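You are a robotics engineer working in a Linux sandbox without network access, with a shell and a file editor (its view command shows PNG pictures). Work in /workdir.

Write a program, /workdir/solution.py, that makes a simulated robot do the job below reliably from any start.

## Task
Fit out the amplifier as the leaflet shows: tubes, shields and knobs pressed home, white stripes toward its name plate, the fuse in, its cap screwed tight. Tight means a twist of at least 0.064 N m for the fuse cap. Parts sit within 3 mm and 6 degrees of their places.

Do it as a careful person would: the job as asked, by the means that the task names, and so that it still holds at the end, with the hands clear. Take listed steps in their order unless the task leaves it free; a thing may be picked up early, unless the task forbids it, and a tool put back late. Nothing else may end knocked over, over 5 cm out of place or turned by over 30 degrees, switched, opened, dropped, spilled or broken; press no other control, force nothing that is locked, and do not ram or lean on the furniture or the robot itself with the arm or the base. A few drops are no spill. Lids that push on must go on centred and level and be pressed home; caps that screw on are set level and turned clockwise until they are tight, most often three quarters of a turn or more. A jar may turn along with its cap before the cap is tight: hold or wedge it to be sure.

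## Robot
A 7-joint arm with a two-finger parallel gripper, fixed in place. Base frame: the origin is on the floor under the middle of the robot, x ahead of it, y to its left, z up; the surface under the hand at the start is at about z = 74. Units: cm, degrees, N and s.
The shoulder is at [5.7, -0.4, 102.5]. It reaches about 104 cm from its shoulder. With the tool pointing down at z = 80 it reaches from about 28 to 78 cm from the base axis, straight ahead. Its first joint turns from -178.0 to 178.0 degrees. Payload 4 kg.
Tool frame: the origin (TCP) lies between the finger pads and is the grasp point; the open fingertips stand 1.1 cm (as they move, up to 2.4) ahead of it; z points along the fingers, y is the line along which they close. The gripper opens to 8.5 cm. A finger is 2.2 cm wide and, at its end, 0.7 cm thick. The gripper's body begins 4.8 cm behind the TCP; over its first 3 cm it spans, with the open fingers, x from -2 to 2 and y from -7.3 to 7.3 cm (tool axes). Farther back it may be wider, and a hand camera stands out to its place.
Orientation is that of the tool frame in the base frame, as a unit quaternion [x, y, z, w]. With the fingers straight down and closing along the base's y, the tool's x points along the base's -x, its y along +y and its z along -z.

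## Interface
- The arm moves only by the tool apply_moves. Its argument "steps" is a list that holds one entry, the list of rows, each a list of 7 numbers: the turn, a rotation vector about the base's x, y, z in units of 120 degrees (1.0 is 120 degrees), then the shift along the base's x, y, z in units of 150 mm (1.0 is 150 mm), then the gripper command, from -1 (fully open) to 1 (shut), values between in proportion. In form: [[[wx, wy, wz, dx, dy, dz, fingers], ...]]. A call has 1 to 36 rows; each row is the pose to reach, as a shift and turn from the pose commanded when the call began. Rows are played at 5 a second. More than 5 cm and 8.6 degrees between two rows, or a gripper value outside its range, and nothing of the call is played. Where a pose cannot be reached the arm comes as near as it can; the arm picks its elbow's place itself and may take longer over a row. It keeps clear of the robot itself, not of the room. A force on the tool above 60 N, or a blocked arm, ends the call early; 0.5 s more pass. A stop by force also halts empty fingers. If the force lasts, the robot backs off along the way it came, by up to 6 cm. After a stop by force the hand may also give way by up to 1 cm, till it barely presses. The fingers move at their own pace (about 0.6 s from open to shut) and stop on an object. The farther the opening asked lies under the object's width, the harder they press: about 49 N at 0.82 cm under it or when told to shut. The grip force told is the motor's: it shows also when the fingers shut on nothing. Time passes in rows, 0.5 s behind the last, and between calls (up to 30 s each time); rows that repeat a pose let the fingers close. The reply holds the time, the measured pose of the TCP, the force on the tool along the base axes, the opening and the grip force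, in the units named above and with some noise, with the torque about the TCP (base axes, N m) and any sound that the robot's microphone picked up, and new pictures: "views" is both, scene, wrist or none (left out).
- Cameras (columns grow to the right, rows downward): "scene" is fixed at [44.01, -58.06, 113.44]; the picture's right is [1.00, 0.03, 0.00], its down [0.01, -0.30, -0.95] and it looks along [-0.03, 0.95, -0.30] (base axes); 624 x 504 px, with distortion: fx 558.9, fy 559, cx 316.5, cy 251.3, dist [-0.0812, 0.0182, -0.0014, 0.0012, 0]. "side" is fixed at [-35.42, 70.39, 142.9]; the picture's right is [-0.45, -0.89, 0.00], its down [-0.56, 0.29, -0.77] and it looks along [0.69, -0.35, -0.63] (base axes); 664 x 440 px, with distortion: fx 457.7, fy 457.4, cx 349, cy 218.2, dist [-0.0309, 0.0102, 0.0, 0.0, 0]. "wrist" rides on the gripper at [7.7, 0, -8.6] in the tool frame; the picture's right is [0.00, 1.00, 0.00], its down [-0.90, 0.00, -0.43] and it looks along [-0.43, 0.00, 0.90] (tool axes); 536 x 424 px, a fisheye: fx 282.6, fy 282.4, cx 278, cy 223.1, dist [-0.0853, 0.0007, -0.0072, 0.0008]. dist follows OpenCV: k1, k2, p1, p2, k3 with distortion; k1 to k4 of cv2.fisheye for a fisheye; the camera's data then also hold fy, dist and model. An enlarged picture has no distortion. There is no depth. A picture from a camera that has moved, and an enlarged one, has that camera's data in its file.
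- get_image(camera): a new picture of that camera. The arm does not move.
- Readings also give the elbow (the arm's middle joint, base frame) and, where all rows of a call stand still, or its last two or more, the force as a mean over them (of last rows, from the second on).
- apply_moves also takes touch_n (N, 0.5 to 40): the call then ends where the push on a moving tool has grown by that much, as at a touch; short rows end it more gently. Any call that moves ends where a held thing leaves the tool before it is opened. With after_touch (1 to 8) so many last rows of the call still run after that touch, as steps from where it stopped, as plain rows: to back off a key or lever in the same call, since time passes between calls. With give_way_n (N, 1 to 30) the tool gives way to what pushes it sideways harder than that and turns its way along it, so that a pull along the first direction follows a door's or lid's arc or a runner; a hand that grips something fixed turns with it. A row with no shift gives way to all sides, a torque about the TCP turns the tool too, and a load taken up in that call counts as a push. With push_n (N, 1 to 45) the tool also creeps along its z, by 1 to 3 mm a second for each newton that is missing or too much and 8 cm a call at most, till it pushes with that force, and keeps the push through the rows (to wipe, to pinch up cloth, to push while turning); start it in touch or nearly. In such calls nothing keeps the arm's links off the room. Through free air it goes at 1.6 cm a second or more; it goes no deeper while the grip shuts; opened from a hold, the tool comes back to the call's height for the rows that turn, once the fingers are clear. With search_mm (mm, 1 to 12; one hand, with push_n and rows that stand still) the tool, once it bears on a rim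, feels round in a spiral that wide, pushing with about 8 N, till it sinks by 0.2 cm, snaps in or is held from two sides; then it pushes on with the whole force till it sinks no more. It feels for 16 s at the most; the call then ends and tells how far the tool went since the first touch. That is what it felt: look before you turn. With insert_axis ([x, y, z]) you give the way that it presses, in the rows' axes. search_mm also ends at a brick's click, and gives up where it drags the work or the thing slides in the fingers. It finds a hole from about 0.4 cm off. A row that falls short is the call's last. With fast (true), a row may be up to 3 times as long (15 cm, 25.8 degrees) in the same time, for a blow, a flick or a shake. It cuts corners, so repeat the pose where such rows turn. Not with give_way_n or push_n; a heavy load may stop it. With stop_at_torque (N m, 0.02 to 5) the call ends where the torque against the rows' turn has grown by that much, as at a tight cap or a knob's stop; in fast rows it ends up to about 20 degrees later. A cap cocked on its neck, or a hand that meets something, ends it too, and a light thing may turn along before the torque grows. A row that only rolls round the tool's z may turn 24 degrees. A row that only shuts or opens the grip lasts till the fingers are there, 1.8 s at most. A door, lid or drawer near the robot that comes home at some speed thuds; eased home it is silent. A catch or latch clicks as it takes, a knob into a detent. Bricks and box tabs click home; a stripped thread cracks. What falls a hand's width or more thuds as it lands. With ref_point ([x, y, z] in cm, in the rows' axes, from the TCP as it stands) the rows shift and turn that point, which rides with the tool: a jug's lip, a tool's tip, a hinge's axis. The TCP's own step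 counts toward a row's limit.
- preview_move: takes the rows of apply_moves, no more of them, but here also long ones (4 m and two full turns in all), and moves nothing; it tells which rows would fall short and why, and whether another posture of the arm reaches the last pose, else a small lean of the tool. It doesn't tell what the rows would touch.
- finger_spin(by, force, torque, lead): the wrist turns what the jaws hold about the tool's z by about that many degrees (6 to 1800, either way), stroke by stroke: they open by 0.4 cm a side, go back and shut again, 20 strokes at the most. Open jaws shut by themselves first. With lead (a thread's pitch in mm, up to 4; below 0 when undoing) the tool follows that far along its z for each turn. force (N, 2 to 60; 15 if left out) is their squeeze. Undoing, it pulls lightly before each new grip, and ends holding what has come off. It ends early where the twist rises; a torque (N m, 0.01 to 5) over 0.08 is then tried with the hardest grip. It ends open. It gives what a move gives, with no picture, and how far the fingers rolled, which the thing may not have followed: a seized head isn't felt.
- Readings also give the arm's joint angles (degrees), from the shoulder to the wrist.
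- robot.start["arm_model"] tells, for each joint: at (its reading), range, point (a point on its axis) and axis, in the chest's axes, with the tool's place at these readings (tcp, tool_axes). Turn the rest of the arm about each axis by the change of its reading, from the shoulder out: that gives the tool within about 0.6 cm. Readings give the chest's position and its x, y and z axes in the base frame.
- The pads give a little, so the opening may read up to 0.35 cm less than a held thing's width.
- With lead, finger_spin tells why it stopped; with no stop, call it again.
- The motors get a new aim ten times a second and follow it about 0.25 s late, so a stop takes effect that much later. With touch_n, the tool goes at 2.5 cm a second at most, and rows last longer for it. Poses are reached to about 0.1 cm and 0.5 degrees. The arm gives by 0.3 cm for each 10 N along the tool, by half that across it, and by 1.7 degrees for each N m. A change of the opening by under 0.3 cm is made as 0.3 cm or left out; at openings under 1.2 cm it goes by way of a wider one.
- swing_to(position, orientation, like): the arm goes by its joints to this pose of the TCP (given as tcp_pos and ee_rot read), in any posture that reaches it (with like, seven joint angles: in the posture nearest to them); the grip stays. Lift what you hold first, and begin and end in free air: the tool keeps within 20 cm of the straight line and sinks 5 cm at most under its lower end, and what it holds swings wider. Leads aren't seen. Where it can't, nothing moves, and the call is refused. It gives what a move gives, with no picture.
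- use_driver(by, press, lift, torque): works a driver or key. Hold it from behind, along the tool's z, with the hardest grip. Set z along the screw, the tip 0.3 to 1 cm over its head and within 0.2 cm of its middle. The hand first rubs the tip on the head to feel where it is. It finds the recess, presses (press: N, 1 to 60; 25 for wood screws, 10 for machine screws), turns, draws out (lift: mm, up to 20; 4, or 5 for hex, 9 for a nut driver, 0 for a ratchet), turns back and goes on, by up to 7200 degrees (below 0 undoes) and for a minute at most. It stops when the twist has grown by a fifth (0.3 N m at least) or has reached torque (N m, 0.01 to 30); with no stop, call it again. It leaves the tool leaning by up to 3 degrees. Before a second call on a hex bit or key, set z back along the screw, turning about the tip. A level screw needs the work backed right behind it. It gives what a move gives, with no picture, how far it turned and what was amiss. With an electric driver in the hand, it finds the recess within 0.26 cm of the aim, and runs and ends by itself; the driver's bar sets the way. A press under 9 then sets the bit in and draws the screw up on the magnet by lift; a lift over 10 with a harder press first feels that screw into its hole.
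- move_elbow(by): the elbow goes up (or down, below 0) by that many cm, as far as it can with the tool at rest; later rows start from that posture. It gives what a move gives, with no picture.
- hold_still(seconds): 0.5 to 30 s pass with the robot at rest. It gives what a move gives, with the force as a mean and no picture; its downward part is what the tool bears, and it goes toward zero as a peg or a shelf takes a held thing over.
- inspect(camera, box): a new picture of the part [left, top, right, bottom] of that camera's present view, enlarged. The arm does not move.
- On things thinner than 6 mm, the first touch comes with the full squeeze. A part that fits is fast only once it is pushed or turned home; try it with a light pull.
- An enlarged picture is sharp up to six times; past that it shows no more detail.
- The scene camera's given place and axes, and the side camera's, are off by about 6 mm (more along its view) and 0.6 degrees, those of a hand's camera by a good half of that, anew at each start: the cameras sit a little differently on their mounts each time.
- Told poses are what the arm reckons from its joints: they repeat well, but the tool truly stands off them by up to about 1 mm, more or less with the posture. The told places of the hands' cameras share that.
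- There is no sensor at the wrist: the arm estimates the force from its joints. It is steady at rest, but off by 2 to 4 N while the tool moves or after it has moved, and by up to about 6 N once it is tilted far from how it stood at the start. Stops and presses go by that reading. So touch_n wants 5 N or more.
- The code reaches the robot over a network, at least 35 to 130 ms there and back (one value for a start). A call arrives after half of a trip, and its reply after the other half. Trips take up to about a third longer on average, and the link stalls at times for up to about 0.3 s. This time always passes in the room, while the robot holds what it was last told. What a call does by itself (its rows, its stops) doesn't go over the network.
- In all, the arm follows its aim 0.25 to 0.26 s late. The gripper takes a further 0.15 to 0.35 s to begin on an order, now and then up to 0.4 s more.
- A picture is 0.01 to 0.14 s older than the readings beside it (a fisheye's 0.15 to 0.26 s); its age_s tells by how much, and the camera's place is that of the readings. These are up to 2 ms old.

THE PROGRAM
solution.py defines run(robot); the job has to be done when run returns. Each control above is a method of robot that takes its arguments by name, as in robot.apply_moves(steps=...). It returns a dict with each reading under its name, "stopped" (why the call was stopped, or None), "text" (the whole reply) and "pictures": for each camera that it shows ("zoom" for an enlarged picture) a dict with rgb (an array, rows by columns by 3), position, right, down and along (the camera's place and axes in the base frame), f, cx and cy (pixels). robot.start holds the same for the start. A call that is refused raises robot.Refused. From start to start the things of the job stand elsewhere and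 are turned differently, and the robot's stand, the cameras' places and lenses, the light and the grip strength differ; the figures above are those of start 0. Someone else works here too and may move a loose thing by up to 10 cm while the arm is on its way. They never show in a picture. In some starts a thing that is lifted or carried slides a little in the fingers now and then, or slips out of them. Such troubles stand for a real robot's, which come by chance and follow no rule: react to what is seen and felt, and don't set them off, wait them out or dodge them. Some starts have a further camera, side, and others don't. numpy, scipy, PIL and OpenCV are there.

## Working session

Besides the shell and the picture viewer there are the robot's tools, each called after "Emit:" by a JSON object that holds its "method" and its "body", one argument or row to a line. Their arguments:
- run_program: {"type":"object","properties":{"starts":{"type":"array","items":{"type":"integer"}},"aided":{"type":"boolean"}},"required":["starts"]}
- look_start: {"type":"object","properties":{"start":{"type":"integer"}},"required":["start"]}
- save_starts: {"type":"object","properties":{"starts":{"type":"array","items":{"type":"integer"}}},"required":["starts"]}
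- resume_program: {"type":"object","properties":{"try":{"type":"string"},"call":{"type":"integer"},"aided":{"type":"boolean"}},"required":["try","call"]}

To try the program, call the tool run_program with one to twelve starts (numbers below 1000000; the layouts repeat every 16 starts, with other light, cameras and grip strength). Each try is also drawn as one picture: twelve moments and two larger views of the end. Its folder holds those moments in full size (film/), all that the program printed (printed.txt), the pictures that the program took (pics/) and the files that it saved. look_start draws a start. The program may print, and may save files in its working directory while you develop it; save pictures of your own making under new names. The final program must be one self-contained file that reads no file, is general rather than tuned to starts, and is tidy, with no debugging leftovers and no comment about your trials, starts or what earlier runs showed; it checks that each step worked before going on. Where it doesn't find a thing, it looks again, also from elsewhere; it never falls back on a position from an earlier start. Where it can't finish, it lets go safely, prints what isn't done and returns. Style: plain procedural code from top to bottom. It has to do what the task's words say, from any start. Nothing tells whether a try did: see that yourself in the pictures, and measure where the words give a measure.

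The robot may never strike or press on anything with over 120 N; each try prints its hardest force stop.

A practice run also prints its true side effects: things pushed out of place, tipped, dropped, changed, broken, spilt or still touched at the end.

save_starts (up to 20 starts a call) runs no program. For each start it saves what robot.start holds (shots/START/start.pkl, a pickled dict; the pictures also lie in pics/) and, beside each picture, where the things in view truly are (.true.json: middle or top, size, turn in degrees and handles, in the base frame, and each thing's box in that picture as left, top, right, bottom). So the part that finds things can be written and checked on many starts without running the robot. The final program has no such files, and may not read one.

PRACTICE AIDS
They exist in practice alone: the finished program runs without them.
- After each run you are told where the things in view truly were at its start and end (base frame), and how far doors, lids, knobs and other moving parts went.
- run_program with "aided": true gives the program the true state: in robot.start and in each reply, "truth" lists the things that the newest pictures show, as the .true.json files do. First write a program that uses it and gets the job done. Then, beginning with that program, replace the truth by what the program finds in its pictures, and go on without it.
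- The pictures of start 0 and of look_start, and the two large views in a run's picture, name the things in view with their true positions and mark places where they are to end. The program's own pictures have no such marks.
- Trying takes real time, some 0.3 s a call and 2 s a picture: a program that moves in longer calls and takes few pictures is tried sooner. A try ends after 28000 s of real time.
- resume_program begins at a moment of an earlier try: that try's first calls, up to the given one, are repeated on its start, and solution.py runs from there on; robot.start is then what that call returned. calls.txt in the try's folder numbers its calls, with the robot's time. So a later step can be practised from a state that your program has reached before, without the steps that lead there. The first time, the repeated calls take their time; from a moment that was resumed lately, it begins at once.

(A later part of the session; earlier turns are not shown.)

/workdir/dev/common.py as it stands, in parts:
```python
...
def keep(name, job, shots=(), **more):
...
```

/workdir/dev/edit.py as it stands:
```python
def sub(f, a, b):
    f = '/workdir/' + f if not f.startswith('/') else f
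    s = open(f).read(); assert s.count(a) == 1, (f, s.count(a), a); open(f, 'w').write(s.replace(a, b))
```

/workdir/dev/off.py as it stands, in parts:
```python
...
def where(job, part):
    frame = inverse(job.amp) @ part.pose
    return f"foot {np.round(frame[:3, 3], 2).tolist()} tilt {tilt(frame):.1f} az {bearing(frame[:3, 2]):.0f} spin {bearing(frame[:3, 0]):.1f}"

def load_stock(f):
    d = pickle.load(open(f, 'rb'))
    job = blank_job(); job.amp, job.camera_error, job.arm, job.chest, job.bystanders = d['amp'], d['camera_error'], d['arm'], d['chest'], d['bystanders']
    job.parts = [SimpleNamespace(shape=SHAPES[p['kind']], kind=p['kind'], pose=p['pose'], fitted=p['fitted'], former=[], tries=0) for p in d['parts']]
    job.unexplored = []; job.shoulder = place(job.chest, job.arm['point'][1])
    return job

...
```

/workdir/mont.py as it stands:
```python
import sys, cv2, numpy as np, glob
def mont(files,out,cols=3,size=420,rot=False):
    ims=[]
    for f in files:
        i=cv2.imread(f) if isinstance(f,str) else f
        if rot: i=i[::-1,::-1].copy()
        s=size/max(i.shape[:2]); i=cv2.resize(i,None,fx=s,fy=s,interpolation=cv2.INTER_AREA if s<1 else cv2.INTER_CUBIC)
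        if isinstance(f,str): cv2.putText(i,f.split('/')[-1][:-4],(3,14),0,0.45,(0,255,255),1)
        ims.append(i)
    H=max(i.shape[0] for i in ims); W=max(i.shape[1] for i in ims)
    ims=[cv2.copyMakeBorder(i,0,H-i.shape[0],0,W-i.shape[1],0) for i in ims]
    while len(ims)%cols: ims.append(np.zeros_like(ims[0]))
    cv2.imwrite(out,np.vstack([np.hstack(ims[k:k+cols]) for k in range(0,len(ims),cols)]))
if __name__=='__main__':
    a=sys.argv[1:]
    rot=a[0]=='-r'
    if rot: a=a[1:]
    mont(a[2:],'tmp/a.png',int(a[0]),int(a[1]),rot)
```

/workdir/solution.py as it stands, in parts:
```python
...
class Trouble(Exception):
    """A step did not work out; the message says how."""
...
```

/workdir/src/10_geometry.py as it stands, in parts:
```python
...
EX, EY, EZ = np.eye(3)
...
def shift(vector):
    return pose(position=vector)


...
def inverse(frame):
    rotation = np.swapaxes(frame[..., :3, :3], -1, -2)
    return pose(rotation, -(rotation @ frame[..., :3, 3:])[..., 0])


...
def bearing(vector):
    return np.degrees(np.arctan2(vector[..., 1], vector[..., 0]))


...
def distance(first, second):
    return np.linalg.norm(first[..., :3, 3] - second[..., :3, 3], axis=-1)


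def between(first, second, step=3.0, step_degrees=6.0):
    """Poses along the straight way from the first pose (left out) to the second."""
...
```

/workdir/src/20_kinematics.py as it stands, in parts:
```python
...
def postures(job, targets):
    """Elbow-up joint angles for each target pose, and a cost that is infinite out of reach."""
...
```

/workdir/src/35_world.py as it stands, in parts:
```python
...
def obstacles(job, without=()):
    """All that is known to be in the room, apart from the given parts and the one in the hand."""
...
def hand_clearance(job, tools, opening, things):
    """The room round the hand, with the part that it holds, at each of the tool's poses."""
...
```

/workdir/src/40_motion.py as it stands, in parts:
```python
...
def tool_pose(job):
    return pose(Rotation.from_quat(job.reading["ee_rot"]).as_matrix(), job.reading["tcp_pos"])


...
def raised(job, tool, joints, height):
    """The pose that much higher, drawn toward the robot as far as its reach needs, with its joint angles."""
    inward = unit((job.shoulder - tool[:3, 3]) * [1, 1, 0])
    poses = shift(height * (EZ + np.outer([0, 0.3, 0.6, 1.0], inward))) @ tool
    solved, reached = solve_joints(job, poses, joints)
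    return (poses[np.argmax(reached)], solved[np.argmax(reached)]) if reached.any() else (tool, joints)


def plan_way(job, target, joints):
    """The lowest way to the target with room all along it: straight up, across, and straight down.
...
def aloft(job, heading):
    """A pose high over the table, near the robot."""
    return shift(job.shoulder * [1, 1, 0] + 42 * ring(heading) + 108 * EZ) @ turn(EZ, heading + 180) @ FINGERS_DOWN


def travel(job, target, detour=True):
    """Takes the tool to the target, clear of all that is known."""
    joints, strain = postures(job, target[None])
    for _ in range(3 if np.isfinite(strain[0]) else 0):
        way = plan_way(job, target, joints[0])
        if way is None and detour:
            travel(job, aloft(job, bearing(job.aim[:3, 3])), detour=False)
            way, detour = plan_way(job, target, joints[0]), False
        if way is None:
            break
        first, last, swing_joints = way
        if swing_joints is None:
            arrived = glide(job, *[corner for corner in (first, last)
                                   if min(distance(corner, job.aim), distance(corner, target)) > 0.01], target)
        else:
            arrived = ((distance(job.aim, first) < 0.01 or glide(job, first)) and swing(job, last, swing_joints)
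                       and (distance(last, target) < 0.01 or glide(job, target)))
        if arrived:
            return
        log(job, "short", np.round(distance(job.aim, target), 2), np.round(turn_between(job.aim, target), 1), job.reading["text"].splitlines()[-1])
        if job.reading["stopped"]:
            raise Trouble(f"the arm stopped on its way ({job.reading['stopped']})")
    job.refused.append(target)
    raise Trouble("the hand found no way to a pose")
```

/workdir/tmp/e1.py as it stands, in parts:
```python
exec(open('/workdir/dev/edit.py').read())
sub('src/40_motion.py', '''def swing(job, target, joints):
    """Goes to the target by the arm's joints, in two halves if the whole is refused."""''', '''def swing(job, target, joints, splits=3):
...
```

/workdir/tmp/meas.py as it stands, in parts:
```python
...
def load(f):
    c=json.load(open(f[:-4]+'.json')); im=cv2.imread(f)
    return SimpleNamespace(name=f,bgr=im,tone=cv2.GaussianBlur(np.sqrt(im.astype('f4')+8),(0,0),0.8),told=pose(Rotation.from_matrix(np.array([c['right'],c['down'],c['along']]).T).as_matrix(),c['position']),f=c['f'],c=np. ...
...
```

```bash
cd /workdir && cat src/85_fitting.py src/90_main.py
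```

```text
# ---------------------------------------------------------------- fitting a part

def press_home(job, move):
    """Presses the held part home till it snaps in, and lets go; what slides in the grip is pressed from above."""
    part = job.held
    for force in (14, 22, 30, 37):
        if "snap" not in job.heard and height_over(job, move.goal) > -0.35:
            push(job, force, 6)
            state(job, f"push {force}")
    push(job, 2, 5)
    state(job, "unloaded")
    let_go(job, move.opening)
    part.pose = move.goal
    if "snap" not in job.heard:
        upright = turn(np.cross(job.aim[:3, 2], -EZ), np.degrees(1.0)) @ job.aim
        tool = pose(upright[:3, :3], place(part.pose, (part.shape.length + fingertip_reach(0) + 0.7) * EZ))
        glide(job, shift(EZ) @ tool)
        set_fingers(job, 0)
        glide(job, shift(-1.3 * EZ) @ tool, step=0.15, touch_n=6)
        state(job, "on top")
        push(job, 45, 9)
        state(job, "pressed")
        push(job, 2, 5)
        glide(job, shift(EZ) @ tool, step=1.0)
    if "snap" not in job.heard:
        raise Trouble(f"the {part.kind} did not snap home")


def screw_tight(job, move):
    """Screws the held cap down till it stays tight, and lets go."""
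    cap, job.held = job.held, None
    cap.pose, tight = move.goal, 0
    for _ in range(6):
        if tight < 2:
            note(job, job.robot.finger_spin(by=1200, force=15, torque=CAP_TORQUE, lead=CAP_PITCH))
            log(job, "spin", job.reading["fingers rolled"], job.reading["strokes"], job.reading["stopped"], np.round(height_over(job, move.goal), 2), job.heard)
            tight = tight + 1 if "torque" in (job.reading["stopped"] or "") else 0
    job.opening = job.reading["finger_gap"]
    glide(job, over(cap, job.aim, job.opening), step=1.0)
    if tight < 2:
        raise Trouble("the fuse cap did not get tight")


def check_place(job, part, home):
    """Looks at the part in its place: is it there, straight, with its stripe to the name plate?"""
    part.pose, screens = home, obstacles(job, [part] + [other for other in job.parts if distance(other.pose, home) < 1])
    set_fingers(job, FULL_OPENING)
    shot = look_at_part(job, part, stripe_side(part))
    frame, match = fit_part(job, [shot], SHAPES[part.kind], home, screens, [0.3, 0.2, 0.1, 0.06],
                            (0.1, 0.1, 0.1, 1, 1, 1))
    part.pose = pose(home[:3, :3], frame[:3, 3])
    if part.shape.stripe:
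        find_stripe(job, [shot], part, screens)
        part.pose = stood_straight(job, shot, part.shape, part.pose)
    log(job, "check", round(match, 2), np.round((inverse(home) @ frame)[:3, 3], 2), np.round(tilt(frame), 1), where(job, part))
    if match < FAINT_MATCH or distance(frame, home) > 0.35 or tilt(frame) > 5:
        raise Trouble(f"the {part.kind} does not sit in its place")
    if part.shape.stripe and (not part.shape.stripe_seen or angle(part.pose[:3, 0], home[:3, 0]) > 4):
        raise Trouble(f"the {part.kind}'s stripe does not face the name plate")
    part.pose, part.fitted = home, True


def install(job, move, spot, home):
    """Fits the held part in its place."""
    part = job.held
    tops = [other.pose[2, 3] + other.shape.length for other in job.parts
            if other.fitted and distance(other.pose, home) < 2]
    job.heard = ""
    start = shift(CAP_TRAVEL * EZ * (part.kind == "fuse cap")) @ move.goal
    depth = max([spot[2]] + tops) - start[2, 3]
    if not (bring_down(job, start, depth) or bring_down(job, start, depth)):
        glide(job, holding_at(job, start, depth + 2), step=0.5)
        raise Trouble(f"the {part.kind} did not go in")
    if part.kind == "fuse":
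        let_go(job, move.opening)
    elif part.kind == "fuse cap":
        screw_tight(job, move)
    else:
        press_home(job, move)
    check_place(job, part, home)


def make_room(job, part):
    """Moves the nearest loose part out of this one's way."""
    others = [other for other in job.parts if other is not part and not other.fitted]
    gaps = [np.linalg.norm(middle(other.shape, other.pose) - middle(part.shape, part.pose)) for other in others]
    if not any(gaps[index] < 14 and relocate(job, others[index]) for index in np.argsort(gaps)):
        raise Trouble(f"there is no way to take the {part.kind}")


def teeters(job, part):
    """Whether a light part lies where a slight roll would take it over an edge."""
    if part.shape.holes or abs(tilt(part.pose) - 90) > 5:
        return False
    spots = middle(part.shape, part.pose) + np.outer([-0.6, 0.6], np.cross(part.pose[:3, 2], EZ))
    return np.any(surface_height(job, spots) < spots[:, 2] - part.shape.radius - 0.6)


def secure_edges(job):
    """Takes parts that teeter on the board's edges to safety, since any touch of the board may set them rolling.

    Those nearest to the table's front edge go first.
    """
    for _ in range(3):
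        parts = [part for part in job.parts if teeters(job, part)]
        if parts:
            log(job, "===== secure", [part.kind for part in parts])
            with attempt(job):
                tidy_up(job)
                relocate(job, min(parts, key=lambda part: place(inverse(job.amp), middle(part.shape, part.pose))[1]))


def advance(job, part, spot):
    """Brings the part one move nearer to its place, or into it."""
    home = job.amp @ shift([spot[0], spot[1], part.shape.seat])
    keep(f"state_{job.reading['t']:06.1f}.pkl", job)
    if job.troubled or tilt(part.pose) > 8 or part.shape.stripe:
        locate(job, part)
    move = plan_move(job, part, home)
    if move is None:
        return make_room(job, part)
    log(job, "move: pitch", round(angle(move.grasp[:3, 2], -EZ)), "cost", round(move.cost, 1), "open", round(move.opening - move.width, 2), "to", np.round((inverse(job.amp) @ move.goal)[:3, 3], 1), "tilt", round(tilt(move.goal)))
    take(job, part, move)
    if distance(move.goal, home) < 0.1:
        install(job, move, spot, home)
    else:
        put_down(job, move.goal, move.opening)


def fit_out(job, kind, spot):
    """Does one step of the leaflet, with new tries where something goes wrong."""
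    log(job, "=====", kind, spot)
    for _ in range(16):
        with attempt(job):
            tidy_up(job)
            if not loose_parts(job, kind):
                search(job)
            parts = loose_parts(job, kind)
            if not parts:
                break
            part = min(parts, key=lambda part: (part.tries // 6, tilt(part.pose) > 8, distance(part.pose, job.aim)))
            part.tries += 1
            advance(job, part, spot)
            if part.fitted:
                return
    raise Trouble(f"no {kind} could be found and fitted")


# ---------------------------------------------------------------- the job

def start_job(robot):
    start = robot.start
    job = SimpleNamespace(robot=robot, arm={name: np.array(value, float) for name, value in start["arm_model"].items()},
                          chest=pose(np.array(start["chest axes"]).T, start["chest position"]), opening=FULL_OPENING,
                          camera_error=np.eye(4), heard="", amp=None, parts=[], held=None, in_hand=None, lost_near=None,
                          troubled=False, bystanders=[], refused=[], losses=[], offsets=[],
                          unexplored=[box(np.eye(4), (-200, 200), (-200, 200), (0, 100.5))])
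    job.shoulder = place(job.chest, job.arm["point"][1])
    note(job, start)
    job.lens = read_picture(job, start["pictures"]["wrist"])
    return job


def withdraw(job):
    """Sets down what the hand may still hold, and takes it clear of everything."""
    for _ in range(3):
        with suppress(Trouble, job.robot.Refused):
            recover(job)
            return travel(job, aloft(job, bearing(job.aim[:3, 3])))


def run(robot):
    job = start_job(robot)
    steps = list(STEPS)
    try:
        find_amplifier(job)
        take_stock(job)
        if missing_kinds(job):
            search(job)
        keep("stock.pkl", job)
        secure_edges(job)
        while steps:
            kind, (_, spot) = steps[0]
            fit_out(job, kind, spot)
            del steps[0]
        print("The amplifier is fitted out.")
    except (Trouble, robot.Refused) as trouble:
        print(f"Stopped: {trouble}. Not fitted: {', '.join(kind for kind, _ in steps)}.")
    withdraw(job)
```

View /workdir/runs/033_start259/film.png

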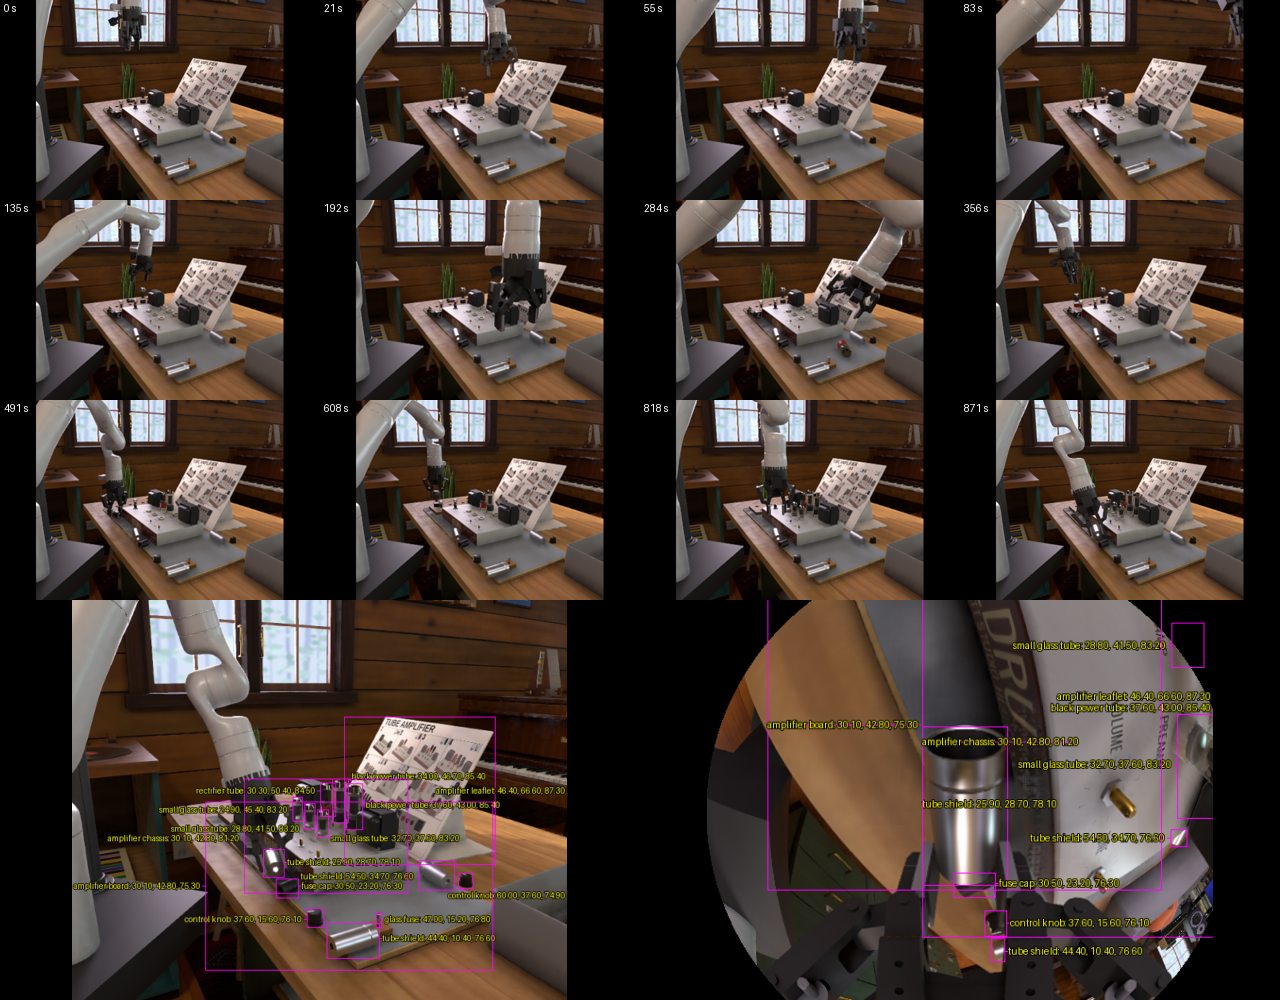

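```bash
cd /workdir && cat dev/common.py; cat build.sh; cat dev/quick.py; cat dev/edit.py; sed -n 1,60p dev/off.py; ls dev tmp | head -120; cat runs/033_start259/printed.txt | tail -5
```

```text
import pickle, time


def slim(s):
    return SimpleNamespace(rgb=s.rgb.astype(np.uint8), told=s.told, opening=s.opening, focus=s.focus, centre=s.centre, fisheye=s.fisheye)


def keep(name, job, shots=(), **more):
    import resource
    more["rss"] = resource.getrusage(resource.RUSAGE_SELF).ru_maxrss // 1024
    pickle.dump(dict(shots=[slim(s) for s in shots], amp=job.amp, camera_error=job.camera_error, arm=job.arm, chest=job.chest, bystanders=job.bystanders,
                     offsets=job.offsets, t=job.reading["t"], lens=slim(job.lens), opening=job.opening, aim=job.aim, in_hand=job.in_hand,
                     held=[i for i, p in enumerate(job.parts) if p is job.held],
                     parts=[dict({k: v for k, v in vars(p).items() if k != "shape"}, seen=p.shape.stripe_seen) for p in job.parts], **more), open(name, "wb"))


def resumed_job(robot, path):
    d = pickle.load(open(path, "rb"))
    if "lens" not in d:
        number = int(path.split("start")[1].split("/")[0])
        c = pickle.load(open(f"/workdir/shots/{number}/start.pkl", "rb"))["pictures"]["wrist"]
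        d["lens"] = SimpleNamespace(told=None, opening=8.5, rgb=c["rgb"], focus=np.array([c["f"], c["fy"]]), centre=np.array([c["cx"], c["cy"]]), fisheye=c["dist"])
    job = SimpleNamespace(robot=robot, arm=d["arm"], chest=d["chest"], opening=d.get("opening", FULL_OPENING), camera_error=d["camera_error"], amp=d["amp"],
                          held=None, troubled=False, heard="", lost_near=None, in_hand=d.get("in_hand"), bystanders=d["bystanders"], refused=[], losses=[], offsets=d.get("offsets", []), unexplored=[], lens=d["lens"])
    job.shoulder = place(job.chest, job.arm["point"][1])
    job.parts = [SimpleNamespace(shape=SimpleNamespace(**{**vars(SHAPES[p["kind"]]), "stripe_seen": p.get("seen", False)}), **p) for p in d["parts"]]
    for part in job.parts:
        part.former = getattr(part, "former", [])
    for index in d.get("held", []):
        job.held = job.parts[index]
    note(job, robot.hold_still(seconds=0.5), d.get("aim"))
    return job


def log(job, *words):
    with open("log.txt", "a") as file:
        print(f"{job.reading.get('t', 0):6.1f}", *words, file=file)


def where(job, part):
    frame = inverse(job.amp) @ part.pose
    return f"foot {np.round(frame[:3, 3], 2).tolist()} tilt {tilt(frame):.1f} az {bearing(frame[:3, 2]):.0f} spin {bearing(frame[:3, 0]):.1f}"


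def state(job, label):
    r = job.reading
    foot = "" if job.held is None else np.round((inverse(job.amp) @ tool_pose(job) @ job.in_hand)[:3, 3], 2).tolist()
    log(job, label, foot, "F", r["wrist_force"], "T", r["ft_torque"], "gap", r["finger_gap"], "stop:", r["stopped"], [l for l in r["text"].split("\n")[10:] if not l.startswith(("chest", "joints allow", "elbow", "stopped in row"))])


TRUE_NAMES = {"rectifier": "rectifier tube", "power tube": "black power tube", "small tube": "small glass tube", "shield": "tube shield",
              "fuse": "glass fuse", "fuse cap": "fuse cap", "knob": "control knob"}
RECORDS, TRUTH = [], {}


def watch(job, reply):
    TRUTH["now"] = reply.get("truth")
    TRUTH["n"] = TRUTH.get("n", 0) + 1


def record(job, shots, frame, part=None):
    part = part or job.held
    c = middle(part.shape, frame)
    true = min([t for t in TRUTH.get("now") or [] if t["name"] == TRUE_NAMES[part.kind]], key=lambda t: np.linalg.norm(t["centre"] - c), default=None)
    if true:
        log(job, "      truth: off", np.round(c - true["centre"], 2), "tilt", round(tilt(frame)), true["tilt"], "yaw", round(bearing(frame[:3, 0])), true["yaw"])
    RECORDS.append(dict(offset=np.mean(job.offsets, axis=0), n=TRUTH.get("n"), count=len(shots) if isinstance(shots, list) else 1, kind=part.kind, frame=frame, held=job.held is not None, in_hand=job.in_hand,
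                        tool=tool_pose(job), true=true, t=job.reading["t"], gap=job.reading["finger_gap"], seen=part.shape.stripe_seen, camera_error=job.camera_error, amp=job.amp))
    pickle.dump(RECORDS, open("records.pkl", "wb"))


#!/bin/bash
# build.sh [extra dev files]  -> solution.py
cd /workdir; cat src/*.py "$@" > solution.py; python3 -m py_compile solution.py
import glob


def stocked_job(robot):
    """Skips the survey: takes the stock that an earlier run of the same start saved."""
    job = start_job(robot)
    for number in range(16):
        s = pickle.load(open(f"/workdir/shots/{number}/start.pkl", "rb"))
        if np.allclose(s["joint angles"], robot.start["joint angles"], atol=0.3) and np.abs(s["pictures"]["wrist"]["rgb"].astype(float) - robot.start["pictures"]["wrist"]["rgb"]).mean() < 8:
            break
    else:
        raise SystemExit("unknown start")
    d = pickle.load(open(sorted(glob.glob(f"/workdir/runs/0*_start{number}/stock.pkl"))[-1], "rb"))
    job.amp, job.camera_error, job.bystanders, job.unexplored = d["amp"], d["camera_error"], d["bystanders"], []
    job.parts = [SimpleNamespace(kind=p["kind"], shape=SHAPES[p["kind"]], pose=p["pose"], fitted=False, tries=0) for p in d["parts"]]
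    job.number = number
    return job


def sub(f, a, b):
    f = '/workdir/' + f if not f.startswith('/') else f
    s = open(f).read(); assert s.count(a) == 1, (f, s.count(a), a); open(f, 'w').write(s.replace(a, b))
"""offline helpers: exec'd on top of the library"""
import sys, pickle, json, time, glob, re, os
sys.path.insert(0, '/workdir')
for _f in sorted(glob.glob(os.environ.get('SRC', '/workdir/src') + '/*.py')):
    exec(compile(open(_f).read(), _f, 'exec'))
from mont import mont
np.set_printoptions(precision=2, suppress=True, linewidth=200)

def blank_job(start=0):
    s = pickle.load(open(f'/workdir/shots/{start % 16}/start.pkl', 'rb'))
    return start_job(SimpleNamespace(start=s))

def load_png(job, f, opening=8.5):
    c = json.load(open(f[:-4] + '.json')); c['rgb'] = cv2.imread(f)[..., ::-1]
    job.reading = dict(job.reading, finger_gap=opening)
    s = read_picture(job, c); s.name = f
    return s

def revive(job, s):
    c = dict(rgb=s.rgb, right=s.told[:3, 0], down=s.told[:3, 1], along=s.told[:3, 2], position=s.told[:3, 3], f=s.focus[0], fy=s.focus[1], cx=s.centre[0], cy=s.centre[1], dist=s.fisheye)
    job.reading = dict(job.reading, finger_gap=s.opening)
    return read_picture(job, c)

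def load_pkl(f):
    d = pickle.load(open(f, 'rb'))
    job = blank_job(); job.amp, job.camera_error, job.arm, job.chest = d['amp'], d['camera_error'], d['arm'], d['chest']
    job.shoulder = place(job.chest, job.arm['point'][1])
    return job, [revive(job, s) for s in d['shots']], d

def canvas(shot, scale=1):
    im = np.ascontiguousarray(shot.rgb[..., ::-1].astype(np.uint8))
    return cv2.resize(im, None, fx=scale, fy=scale, interpolation=cv2.INTER_CUBIC) if scale != 1 else im

def dots(im, shot, local, colour=(0, 255, 0), scale=1):
    for u in (project(shot, local) + 0.5) * scale - 0.5:
        if 0 <= u[0] < im.shape[1] - 1 and 0 <= u[1] < im.shape[0] - 1:
            im[int(round(u[1])), int(round(u[0]))] = colour
    return im

def log(job, *words): print(*words)

def where(job, part):
    frame = inverse(job.amp) @ part.pose
    return f"foot {np.round(frame[:3, 3], 2).tolist()} tilt {tilt(frame):.1f} az {bearing(frame[:3, 2]):.0f} spin {bearing(frame[:3, 0]):.1f}"

def load_stock(f):
    d = pickle.load(open(f, 'rb'))
    job = blank_job(); job.amp, job.camera_error, job.arm, job.chest, job.bystanders = d['amp'], d['camera_error'], d['arm'], d['chest'], d['bystanders']
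    job.parts = [SimpleNamespace(shape=SHAPES[p['kind']], kind=p['kind'], pose=p['pose'], fitted=p['fitted'], former=[], tries=0) for p in d['parts']]
    job.unexplored = []; job.shoulder = place(job.chest, job.arm['point'][1])
    return job

def overlay(job, shot, shape, frame, size=400, span=None, screens=(), centre=None):
    c = middle(shape, frame) if centre is None else centre
    local = place(inverse(camera_pose(job, shot)), c); u = project(shot, local)
    r = max(8, int((span or (max(shape.length / 2, shape.radius) + 0.7)) * shot.focus[0] / local[2])); k = size / (2 * r)
    M = np.array([[k, 0, size / 2 - k * u[0]], [0, k, size / 2 - k * u[1]]])
    im = cv2.warpAffine(canvas(shot), M, (size, size), flags=cv2.INTER_CUBIC)
    seen = in_cameras(job, [shot], frame)[0]
    pts, _ = part_outline(job, shape, list(screens))(shot, seen)
dev:
brief.py
chk_stock.py
common.py
dropfuse.py
edit.py
exp1.py
exp2.py
exp3.py
exp4.py
exp5.py
exp6.py
off.py
pics.py
plansim.py
probe45.py
quick.py
seen_at.py
slides.py
stock.py
stress.py
survey.py
torque.py
truths.pkl
truths.py

tmp:
008_start0.png
008_start1.png
a.png
acc.pkl
b.png
b1.py
b2.py
b3.py
b4.py
c1.py
collect.py
collect2.py
d1.py
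d5.py
e1.py
e2.py
e3.py
e4.py
e5.py
f1.py
f2.py
f3.py
f4.py
final_031.py
final_032.py
final_033.py
fits_11.pkl
fits_13.pkl
fits_4.pkl
fits_6.pkl
h1.py
h1_0.pkl
h1_1.pkl
h2.py
hand.py
i1.py
i2.py
i3.py
i4.py
i5.py
i6.py
i7.py
i8.py
i9.py
id_cases.pkl
k1.py
k2.py
k3.py
k4.py
lay.py
m1.py
m2.py
m3.py
m4.py
m5.py
m_scene_0.png
m_scene_1.png
m_scene_2.png
m_scene_3.png
m_side_0.png
m_side_1.png
m_side_2.png
m_side_3.png
m_wrist_0.png
m_wrist_1.png
m_wrist_2.png
m_wrist_3.png
meas.py
mem.txt
mount.py
o0.txt
o1.txt
o2.txt
p1.png
p1.py
p2.png
p2.py
p3.png
printed6.txt
ps_a.txt
ps_b.txt
ps_c.txt
ps_new.txt
ps_old.txt
q1.py
q2.py
q3.py
s1.py
s2.py
s3.py
s4.py
s5.py
s6.py
Setback: the hand found no way to a pose.
Setback: the hand found no way to a pose.
Setback: the hand found no way to a pose.
Setback: the hand found no way to a pose.
Stopped: no shield could be found and fitted. Not fitted: shield, shield, shield, fuse, fuse cap, knob, knob.
```

```bash
cd /workdir && python3 - <<'E'
import sys; sys.path.insert(0,'dev')
from edit import sub
sub('src/40_motion.py', '''    job.refused.append(target)
    raise Trouble("the hand found no way to a pose")''', '''    job.refused.append(target)
    keep(f"noway_{job.reading['t']:06.1f}.pkl", job, reading={k: v for k, v in job.reading.items() if k != "pictures"}, target=target)
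    raise Trouble("the hand found no way to a pose")''')
E
./build.sh dev/common.py; grep -n "watch(" src/*.py | head
```

```text
src/50_vision.py:68:    watch(job, reply)
```

Emit:
{"method": "run_program", "body": {
  "starts": [259,271],
  "aided": true
}}

```text
start 259: the program ran to its end; ended at 1500 s after 819 calls; force stops 0; side effects: none; picture: runs/034_start259/film.png
truly, at the start (base frame, cm): glass fuse middle [47.0, 15.2, 76.8], turned -45.0 degrees; rectifier tube middle [4.5, 75.1, 75.6], turned -114.0 degrees; black power tube middle [6.5, 48.5, 76.8], turned -120.0 degrees; black power tube middle [13.1, 70.4, 80.6], turned -45.0 degrees; small glass tube middle [7.4, 54.8, 78.7], turned -45.0 degrees; tube shield middle [26.0, 28.6, 76.6], turned 29.0 degrees; small glass tube middle [12.7, 60.1, 78.7], turned -45.0 degrees; tube shield middle [44.4, 10.4, 76.6], turned 136.0 degrees; small glass tube middle [18.0, 65.4, 78.7], turned -45.0 degrees; tube shield middle [54.5, 34.7, 76.6], turned 40.0 degrees; control knob middle [37.5, 15.6, 76.1], turned -65.0 degrees; control knob middle [60.0, 37.6, 74.9], turned -120.0 degrees; fuse cap middle [30.5, 23.2, 76.3], turned -37.0 degrees; amplifier chassis middle [30.1, 42.8, 81.2], turned -45.0 degrees; amplifier board middle [30.1, 42.8, 75.3], turned -45.0 degrees; amplifier leaflet middle [46.4, 66.6, 87.3], turned -52.0 degrees
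truly, at the end (base frame, cm): rectifier tube middle [30.3, 50.4, 84.5], turned -46.0 degrees; black power tube middle [37.6, 43.0, 85.4], turned -42.0 degrees; black power tube middle [34.0, 46.7, 85.4], turned -46.0 degrees; small glass tube middle [28.8, 41.5, 83.2], turned 0.0 degrees; tube shield middle [24.9, 45.4, 83.4], turned -166.0 degrees; small glass tube middle [24.9, 45.4, 83.2], turned -135.0 degrees; tube shield middle [32.7, 37.6, 83.4], turned 105.0 degrees; small glass tube middle [32.7, 37.6, 83.2], turned 0.0 degrees; tube shield middle [28.8, 41.5, 83.4], turned 78.0 degrees; control knob middle [29.9, 32.8, 81.4], turned -45.0 degrees; control knob middle [34.5, 28.2, 81.4], turned -45.0 degrees; fuse cap middle [17.7, 48.1, 82.3], turned -151.0 degrees; amplifier chassis middle [30.1, 42.8, 81.2], turned -45.0 degrees; amplifier board middle [30.1, 42.8, 75.3], turned -45.0 degrees
The amplifier is fitted out.

start 271: the program ran to its end; ended at 1555 s after 860 calls; force stops 0; side effects: none; picture: runs/034_start271/film.png
truly, at the start (base frame, cm): glass fuse middle [47.0, 15.2, 76.8], turned -45.0 degrees; rectifier tube middle [7.1, 77.6, 75.6], turned 111.0 degrees; black power tube middle [-5.6, 57.1, 76.5], turned 158.0 degrees; black power tube middle [13.1, 70.4, 80.6], turned -45.0 degrees; small glass tube middle [7.4, 54.8, 78.7], turned -45.0 degrees; tube shield middle [32.9, 21.0, 76.6], turned 101.0 degrees; small glass tube middle [12.7, 60.1, 78.7], turned -45.0 degrees; tube shield middle [36.9, 14.7, 76.4], turned -87.0 degrees; small glass tube middle [18.0, 65.4, 78.7], turned -45.0 degrees; tube shield middle [54.4, 32.9, 76.6], turned -143.0 degrees; control knob middle [42.8, 19.0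, 76.1], turned -61.0 degrees; control knob middle [62.6, 36.0, 74.9], turned -121.0 degrees; fuse cap middle [48.8, 7.9, 75.5], turned -35.0 degrees; amplifier chassis middle [30.0, 42.8, 81.2], turned -45.0 degrees; amplifier board middle [30.0, 42.8, 75.3], turned -45.0 degrees
truly, at the end (base frame, cm): rectifier tube middle [30.3, 50.4, 84.5], turned -44.0 degrees; black power tube middle [37.6, 43.0, 85.4], turned -45.0 degrees; black power tube middle [33.9, 46.7, 85.4], turned -46.0 degrees; small glass tube middle [28.8, 41.6, 83.2], turned 0.0 degrees; tube shield middle [24.9, 45.4, 83.4], turned 60.0 degrees; small glass tube middle [24.9, 45.4, 83.2], turned -135.0 degrees; tube shield middle [28.8, 41.6, 83.4], turned 71.0 degrees; small glass tube middle [32.7, 37.7, 83.2], turned 0.0 degrees; tube shield middle [32.7, 37.7, 83.4], turned 135.0 degrees; control knob middle [29.9, 32.8, 81.4], turned -45.0 degrees; control knob middle [34.5, 28.2, 81.4], turned -45.0 degrees; fuse cap middle [17.7, 48.1, 82.3], turned 94.0 degrees; amplifier chassis middle [30.1, 42.8, 81.2], turned -45.0 degrees; amplifier board middle [30.1, 42.8, 75.3], turned -45.0 degrees
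The amplifier is fitted out.
```

```bash
cd /workdir && grep -n -A14 "===== shield" runs/034_start259/log.txt | cut -c1-220 | head -70; ls runs/034_start259 | head -50; cat > tmp/dump_run.py <<'E'

def run(robot):
    pickle.dump({k: v for k, v in robot.start.items()}, open("moment.pkl", "wb"))
    print(robot.start["text"])
    r = robot.hold_still(seconds=0.5)
    print(r["text"])
    pickle.dump(r, open("moment2.pkl", "wb"))
E
./build.sh dev/common.py tmp/dump_run.py
```

```text
171: 740.9 ===== shield (-5.5, -1.8, 81.1)
172- 750.4 located shield 0.66 0.04
173- 750.4 foot [4.02, -12.03, 76.64] tilt 89.9 az -15 spin -6.0
174- 750.4       truth: off [0.01 0.05 0.05] tilt 90 90 yaw -51 29.0
175- 750.4 move: pitch 90 cost 7.2 open 1.1 to [30.2  1.8 76.6] tilt 90
176- 762.0 last look 0.7 [ 0.03 -0.01  0.  ] [ 0.   0.  -0.2]
177- 762.0       truth: off [0.04 0.04 0.05] tilt 90 90 yaw -51 29.0
178- 767.6 shut 6.4 42.1 [-0.5, -0.3, 1.6] [ 0.02 -0.    0.03]
179- 769.8       truth: off [0.02 0.03 0.  ] tilt 90 90 yaw -176 29.0
180- 769.8 held 0.7 foot [0.   0.   0.01] turn [ 0.   0.  -0.1]
181- 780.0       truth: off [-0.04 -0.08  0.03] tilt 90 90 yaw 130 -101.0
182- 780.0 held 0.54 foot [-0.01  0.   -0.  ] turn [ 0.   0.  -0.1]
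183- 783.7 touch [30.15, 1.81, 76.66] F [-0.6, 2.3, 1.3] T [-0.1, -0.03, 0.2] gap 6.4 stop: stopped in row 7: the force on the tool changed by as much as was asked; the commanded pose now lies on the row's line, as far a
184- 792.0 located shield 0.12 0.13
185- 792.0 better 0.73 0.92 2.0
--
211: 882.8 ===== shield (0.0, -1.8, 81.1)
212- 895.3 located shield 0.77 0.05
213- 895.3 foot [19.81, 11.91, 76.67] tilt 90.1 az -5 spin 170.3
214- 895.3       truth: off [ 0.08 -0.    0.08] tilt 90 90 yaw 125 40.0
215- 895.3 move: pitch 55 cost 6.6 open 1.1 to [26.   1.5 75.2] tilt 0
216- 902.4 last look 0.71 [-0.02 -0.02  0.  ] [-0.  -0.   0.1]
217- 902.4       truth: off [ 0.06 -0.01  0.08] tilt 90 90 yaw 125 40.0
218- 908.4 shut 2.81 42.5 [-0.1, -0.4, -0.3] [-0.04  0.05 -0.02]
219- 910.5       truth: off [ 0.02 -0.02 -0.07] tilt 90 90 yaw -162 39.0
220- 910.5 held 0.41 foot [ 0.    0.03 -0.  ] turn [-0.2  0.   0.3]
221- 923.6       truth: off [-0.04  0.11  0.03] tilt 1 0 yaw 121 -72.0
222- 923.6 held 0.36 foot [0.01 0.   0.02] turn [-0.1 -0.3  0.1]
223- 927.1 touch [25.95, 1.51, 75.21] F [-2.6, -2.1, 7.5] T [0.09, -0.37, 0.03] gap 2.81 stop: None []
224- 930.7 move: pitch 0 cost 2.5 open 1.1 to [ 0.  -1.8 80.2] tilt 0
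225- 938.4 last look 0.7 [ 0.07 -0.1   0.  ] [ 0.  -0.1  0. ]
--
238: 988.7 ===== shield (5.5, -1.8, 81.1)
239- 996.6 located shield 0.74 0.07
240- 996.6 foot [33.14, -9.53, 76.66] tilt 90.9 az -92 spin 88.9
241- 996.6       truth: off [0.03 0.01 0.02] tilt 91 91 yaw 44 136.0
242- 996.6 move: pitch 63 cost 7.6 open 1.1 to [26.   0.  75.2] tilt 0
243-1005.9 last look 0.75 [ 0.   -0.01  0.  ] [-0.  0. -0.]
244-1005.9       truth: off [0.03 0.   0.03] tilt 91 91 yaw 44 136.0
245-1011.9 shut 2.88 42.7 [-1.9, 0.7, 0.3] [ 0.02 -0.05  0.04]
246-1014.1       truth: off [ 0.02 -0.04 -0.02] tilt 91 90 yaw 36 134.0
247-1014.1 held 0.67 foot [0.01 0.   0.05] turn [ 0.  -0.4 -0.1]
248-1025.5       truth: off [-0.01  0.02  0.08] tilt 0 0 yaw 135 -30.0
249-1025.5 held 0.47 foot [-0.  0.  0.] turn [-0.  -0.1  0. ]
250-1029.4 touch [26.03, 0.03, 75.19] F [-2.0, 1.2, 0.4] T [-0.22, -0.06, 0.2] gap 2.88 stop: stopped in row 7: the force on the tool changed by as much as was asked; the commanded pose now lies on the row's line, as far
251-1031.7 move: pitch 0 cost 2.5 open 1.1 to [ 5.5 -1.8 80.2] tilt 0
252-1039.6 last look 0.73 [-0.03  0.03  0.  ] [ 0.  -0.1  0. ]
calls.txt
film
film.png
log.txt
pics
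printed.txt
records.pkl
solution.py
state_0208.8.pkl
state_0266.5.pkl
state_0324.3.pkl
state_0384.8.pkl
state_0441.0.pkl
state_0492.4.pkl
state_0549.0.pkl
state_0608.1.pkl
state_0657.0.pkl
state_0698.5.pkl
state_0740.9.pkl
state_0785.8.pkl
state_0824.6.pkl
state_0882.8.pkl
state_0930.7.pkl
state_0988.7.pkl
state_1031.7.pkl
state_1084.9.pkl
state_1120.8.pkl
state_1165.6.pkl
state_1219.3.pkl
state_1380.2.pkl
state_1429.4.pkl
stock.pkl
```

Emit:
{"method": "resume_program", "body": {
  "try": "033_start259",
  "call": 442
}}

```text
start 259: the program ran to its end; ended at 830 s after 1 calls; force stops 0; side effects: amp shield0 is still touched; picture: runs/035_start259/film.png
truly, at the start (base frame, cm): glass fuse middle [47.0, 15.2, 76.8], turned -45.0 degrees; rectifier tube middle [4.5, 75.1, 75.6], turned -114.0 degrees; black power tube middle [6.5, 48.5, 76.8], turned -120.0 degrees; black power tube middle [13.1, 70.4, 80.6], turned -45.0 degrees; small glass tube middle [7.4, 54.8, 78.7], turned -45.0 degrees; tube shield middle [26.0, 28.6, 76.6], turned 29.0 degrees; small glass tube middle [12.7, 60.1, 78.7], turned -45.0 degrees; tube shield middle [44.4, 10.4, 76.6], turned 136.0 degrees; small glass tube middle [18.0, 65.4, 78.7], turned -45.0 degrees; tube shield middle [54.5, 34.7, 76.6], turned 40.0 degrees; control knob middle [37.5, 15.6, 76.1], turned -65.0 degrees; control knob middle [60.0, 37.6, 74.9], turned -120.0 degrees; fuse cap middle [30.5, 23.2, 76.3], turned -37.0 degrees; amplifier chassis middle [30.1, 42.8, 81.2], turned -45.0 degrees; amplifier board middle [30.1, 42.8, 75.3], turned -45.0 degrees; amplifier leaflet middle [46.4, 66.6, 87.3], turned -52.0 degrees
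truly, at the end (base frame, cm): glass fuse middle [47.0, 15.2, 76.8], turned -45.0 degrees; rectifier tube middle [30.3, 50.4, 84.5], turned -45.0 degrees; black power tube middle [37.6, 43.0, 85.4], turned -47.0 degrees; black power tube middle [34.0, 46.7, 85.4], turned -46.0 degrees; small glass tube middle [28.8, 41.5, 83.2], turned 0.0 degrees; tube shield middle [25.9, 28.6, 78.1], turned 30.0 degrees; small glass tube middle [24.9, 45.4, 83.2], turned -135.0 degrees; tube shield middle [44.4, 10.4, 76.6], turned 136.0 degrees; small glass tube middle [32.7, 37.6, 83.2], turned 0.0 degrees; tube shield middle [54.5, 34.7, 76.6], turned 40.0 degrees; control knob middle [37.6, 15.6, 76.1], turned -65.0 degrees; control knob middle [60.0, 37.6, 74.9], turned -120.0 degrees; fuse cap middle [30.5, 23.2, 76.3], turned -37.0 degrees; amplifier chassis middle [30.1, 42.8, 81.2], turned -45.0 degrees; amplifier board middle [30.1, 42.8, 75.3], turned -45.0 degrees; amplifier leaflet middle [46.4, 66.6, 87.3], turned -52.0 degrees
1.94 times; it has an f, cx and cy of its own
t: 829.7
tcp_pos: [26.77, 26.2, 80.09]
ee_rot: [0.512, 0.84, 0.046, 0.177]
wrist_force: [-0.9, 1.9, -0.5]
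mean force: [-0.93, 1.91, -0.45]
ft_torque: [-0.1, -0.23, 0.11]
finger_gap: 2.84
grasp_force: 42.5
joint angles: [75.6, 30.3, 6.2, 131.6, 47.7, 24.6, 2.3]
elbow: [11.81, 20.51, 138.8]
chest position: [-0.0, 0.01, 102.48]
chest axes: [[1.0, 0.0, 0.0], [0.0, 1.0, 0.0], [0.0, 0.0, 1.0]]
```

```bash
cd /workdir && cat > tmp/n1.py <<'E'
exec(open('/workdir/dev/off.py').read())
def state_job(f):
    d = pickle.load(open(f,'rb'))
    job = load_stock(f)
    job.aim = d['aim']; job.opening = d['opening']
    for p, q in zip(job.parts, d['parts']):
        p.former = q.get('former', [])
    return job
if __name__ == '__main__':
    job = state_job('/workdir/runs/034_start259/state_0740.9.pkl')
    m = pickle.load(open('/workdir/runs/035_start259/moment2.pkl','rb'))
    job.reading = m; job.aim = tool_pose(job)
    part = min([p for p in job.parts if p.kind=='shield'], key=lambda p: distance(p.pose, job.aim))
    print(where(job, part), job.arm['range'])
    job.held = part; job.in_hand = inverse(job.aim) @ shift(1.5*EZ) @ part.pose
    print('in hand', job.in_hand, 'tool in amp', inverse(job.amp) @ job.aim)
    things = obstacles(job); opening = m['finger_gap']
    start = np.array(m['joint angles'])
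    print('end', hand_clearance(job, job.aim[None], opening, things))
    for level in range(84,116,4):
        first, fj = raised(job, job.aim, start, level - job.aim[2,3])
        print(level, (first - job.aim)[:3,3], fj, hand_clearance(job, between(job.aim, first, 1.0), opening, things))
    tgt = aloft(job, bearing(job.aim[:3,3])); j, s = postures(job, tgt[None]); print(j, s, plan_way(job, tgt, j[0]))
E
python3 tmp/n1.py
```

```text
foot [4.03, -12.03, 76.6] tilt 90.5 az -15 spin 163.5 [[-175.  175.]
 [-126.  126.]
 [-175.  175.]
 [   2.  145.]
 [-175.  175.]
 [-117.  117.]
 [-175.  175.]]
in hand [[ 0.26  0.07 -0.96  6.04]
 [-0.26  0.97  0.    0.  ]
 [ 0.93  0.25  0.27  0.5 ]
 [ 0.    0.    0.    1.  ]] tool in amp [[ -0.91   0.26   0.32   9.37]
 [  0.33   0.93   0.17 -14.08]
 [ -0.25   0.26  -0.93  80.08]
 [  0.     0.     0.     1.  ]]
end [0.64]
84 [0.   0.   3.91] [ 74.94  23.73   5.33 129.65  38.46  31.36  13.25] [0.64 0.64 0.83 1.37]
88 [0.   0.   7.91] [ 74.47  17.78   4.56 126.9   32.41  38.83  21.02] [0.64 0.64 0.84 1.4  2.08 2.91 3.   3.  ]
92 [ 0.    0.   11.91] [ 73.97  12.65   3.77 123.41  28.43  46.52  26.75] [0.64 0.64 0.84 1.41 2.09 2.93 3.   3.   3.   3.   3.   3.  ]
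96 [ 0.    0.   15.91] [ 74.04   8.4    3.69 119.27  25.61  54.12  31.39] [0.64 0.64 0.84 1.42 2.1  2.94 3.   3.   3.   3.   3.   3.   3.   3.   3.   3.  ]
100 [ 0.    0.   19.91] [ 74.13   5.01   3.64 114.53  23.72  61.59  35.15] [0.64 0.64 0.84 1.42 2.1  2.94 3.   3.   3.   3.   3.   3.   3.   3.   3.   3.   3.   3.   3.   3.  ]
104 [ 0.    0.   23.91] [ 74.22   2.47   3.6  109.23  22.47  68.87  38.36] [0.64 0.64 0.84 1.43 2.11 2.95 3.   3.   3.   3.   3.   3.   3.   3.   3.   3.   3.   3.   3.   3.   3.   3.   3.   3.  ]
108 [ 0.    0.   27.91] [ 74.23   0.73   3.51 103.38  21.68  75.96  41.22] [0.64 0.64 0.84 1.43 2.11 2.95 3.   3.   3.   3.   3.   3.   3.   3.   3.   3.   3.   3.   3.   3.   3.   3.   3.   3.   3.   3.   3.   3.  ]
112 [ 0.    0.   31.91] [74.2  -0.27  3.41 96.97 21.23 82.88 43.9 ] [0.64 0.64 0.84 1.43 2.11 2.95 3.   3.   3.   3.   3.   3.   3.   3.   3.   3.   3.   3.   3.   3.   3.   3.   3.   3.   3.   3.   3.   3.   3.   3.   3.   3.  ]
[[43.55 15.27 -0.03 82.26  0.01 82.46  0.81]] [0.] (array([[-0.41,  0.84,  0.34, 26.77],
       [ 0.88,  0.47, -0.1 , 26.2 ],
       [-0.25,  0.26, -0.93, 88.  ],
       [ 0.  ,  0.  ,  0.  ,  1.  ]]), array([[  0.71,   0.7 ,  -0.  ,  36.53],
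       [  0.7 ,  -0.71,  -0.  ,  29.22],
       [ -0.  ,   0.  ,  -1.  , 108.  ],
       [  0.  ,   0.  ,   0.  ,   1.  ]]), array([43.55, 15.27, -0.03, 82.26,  0.01, 82.46,  0.81]))
```

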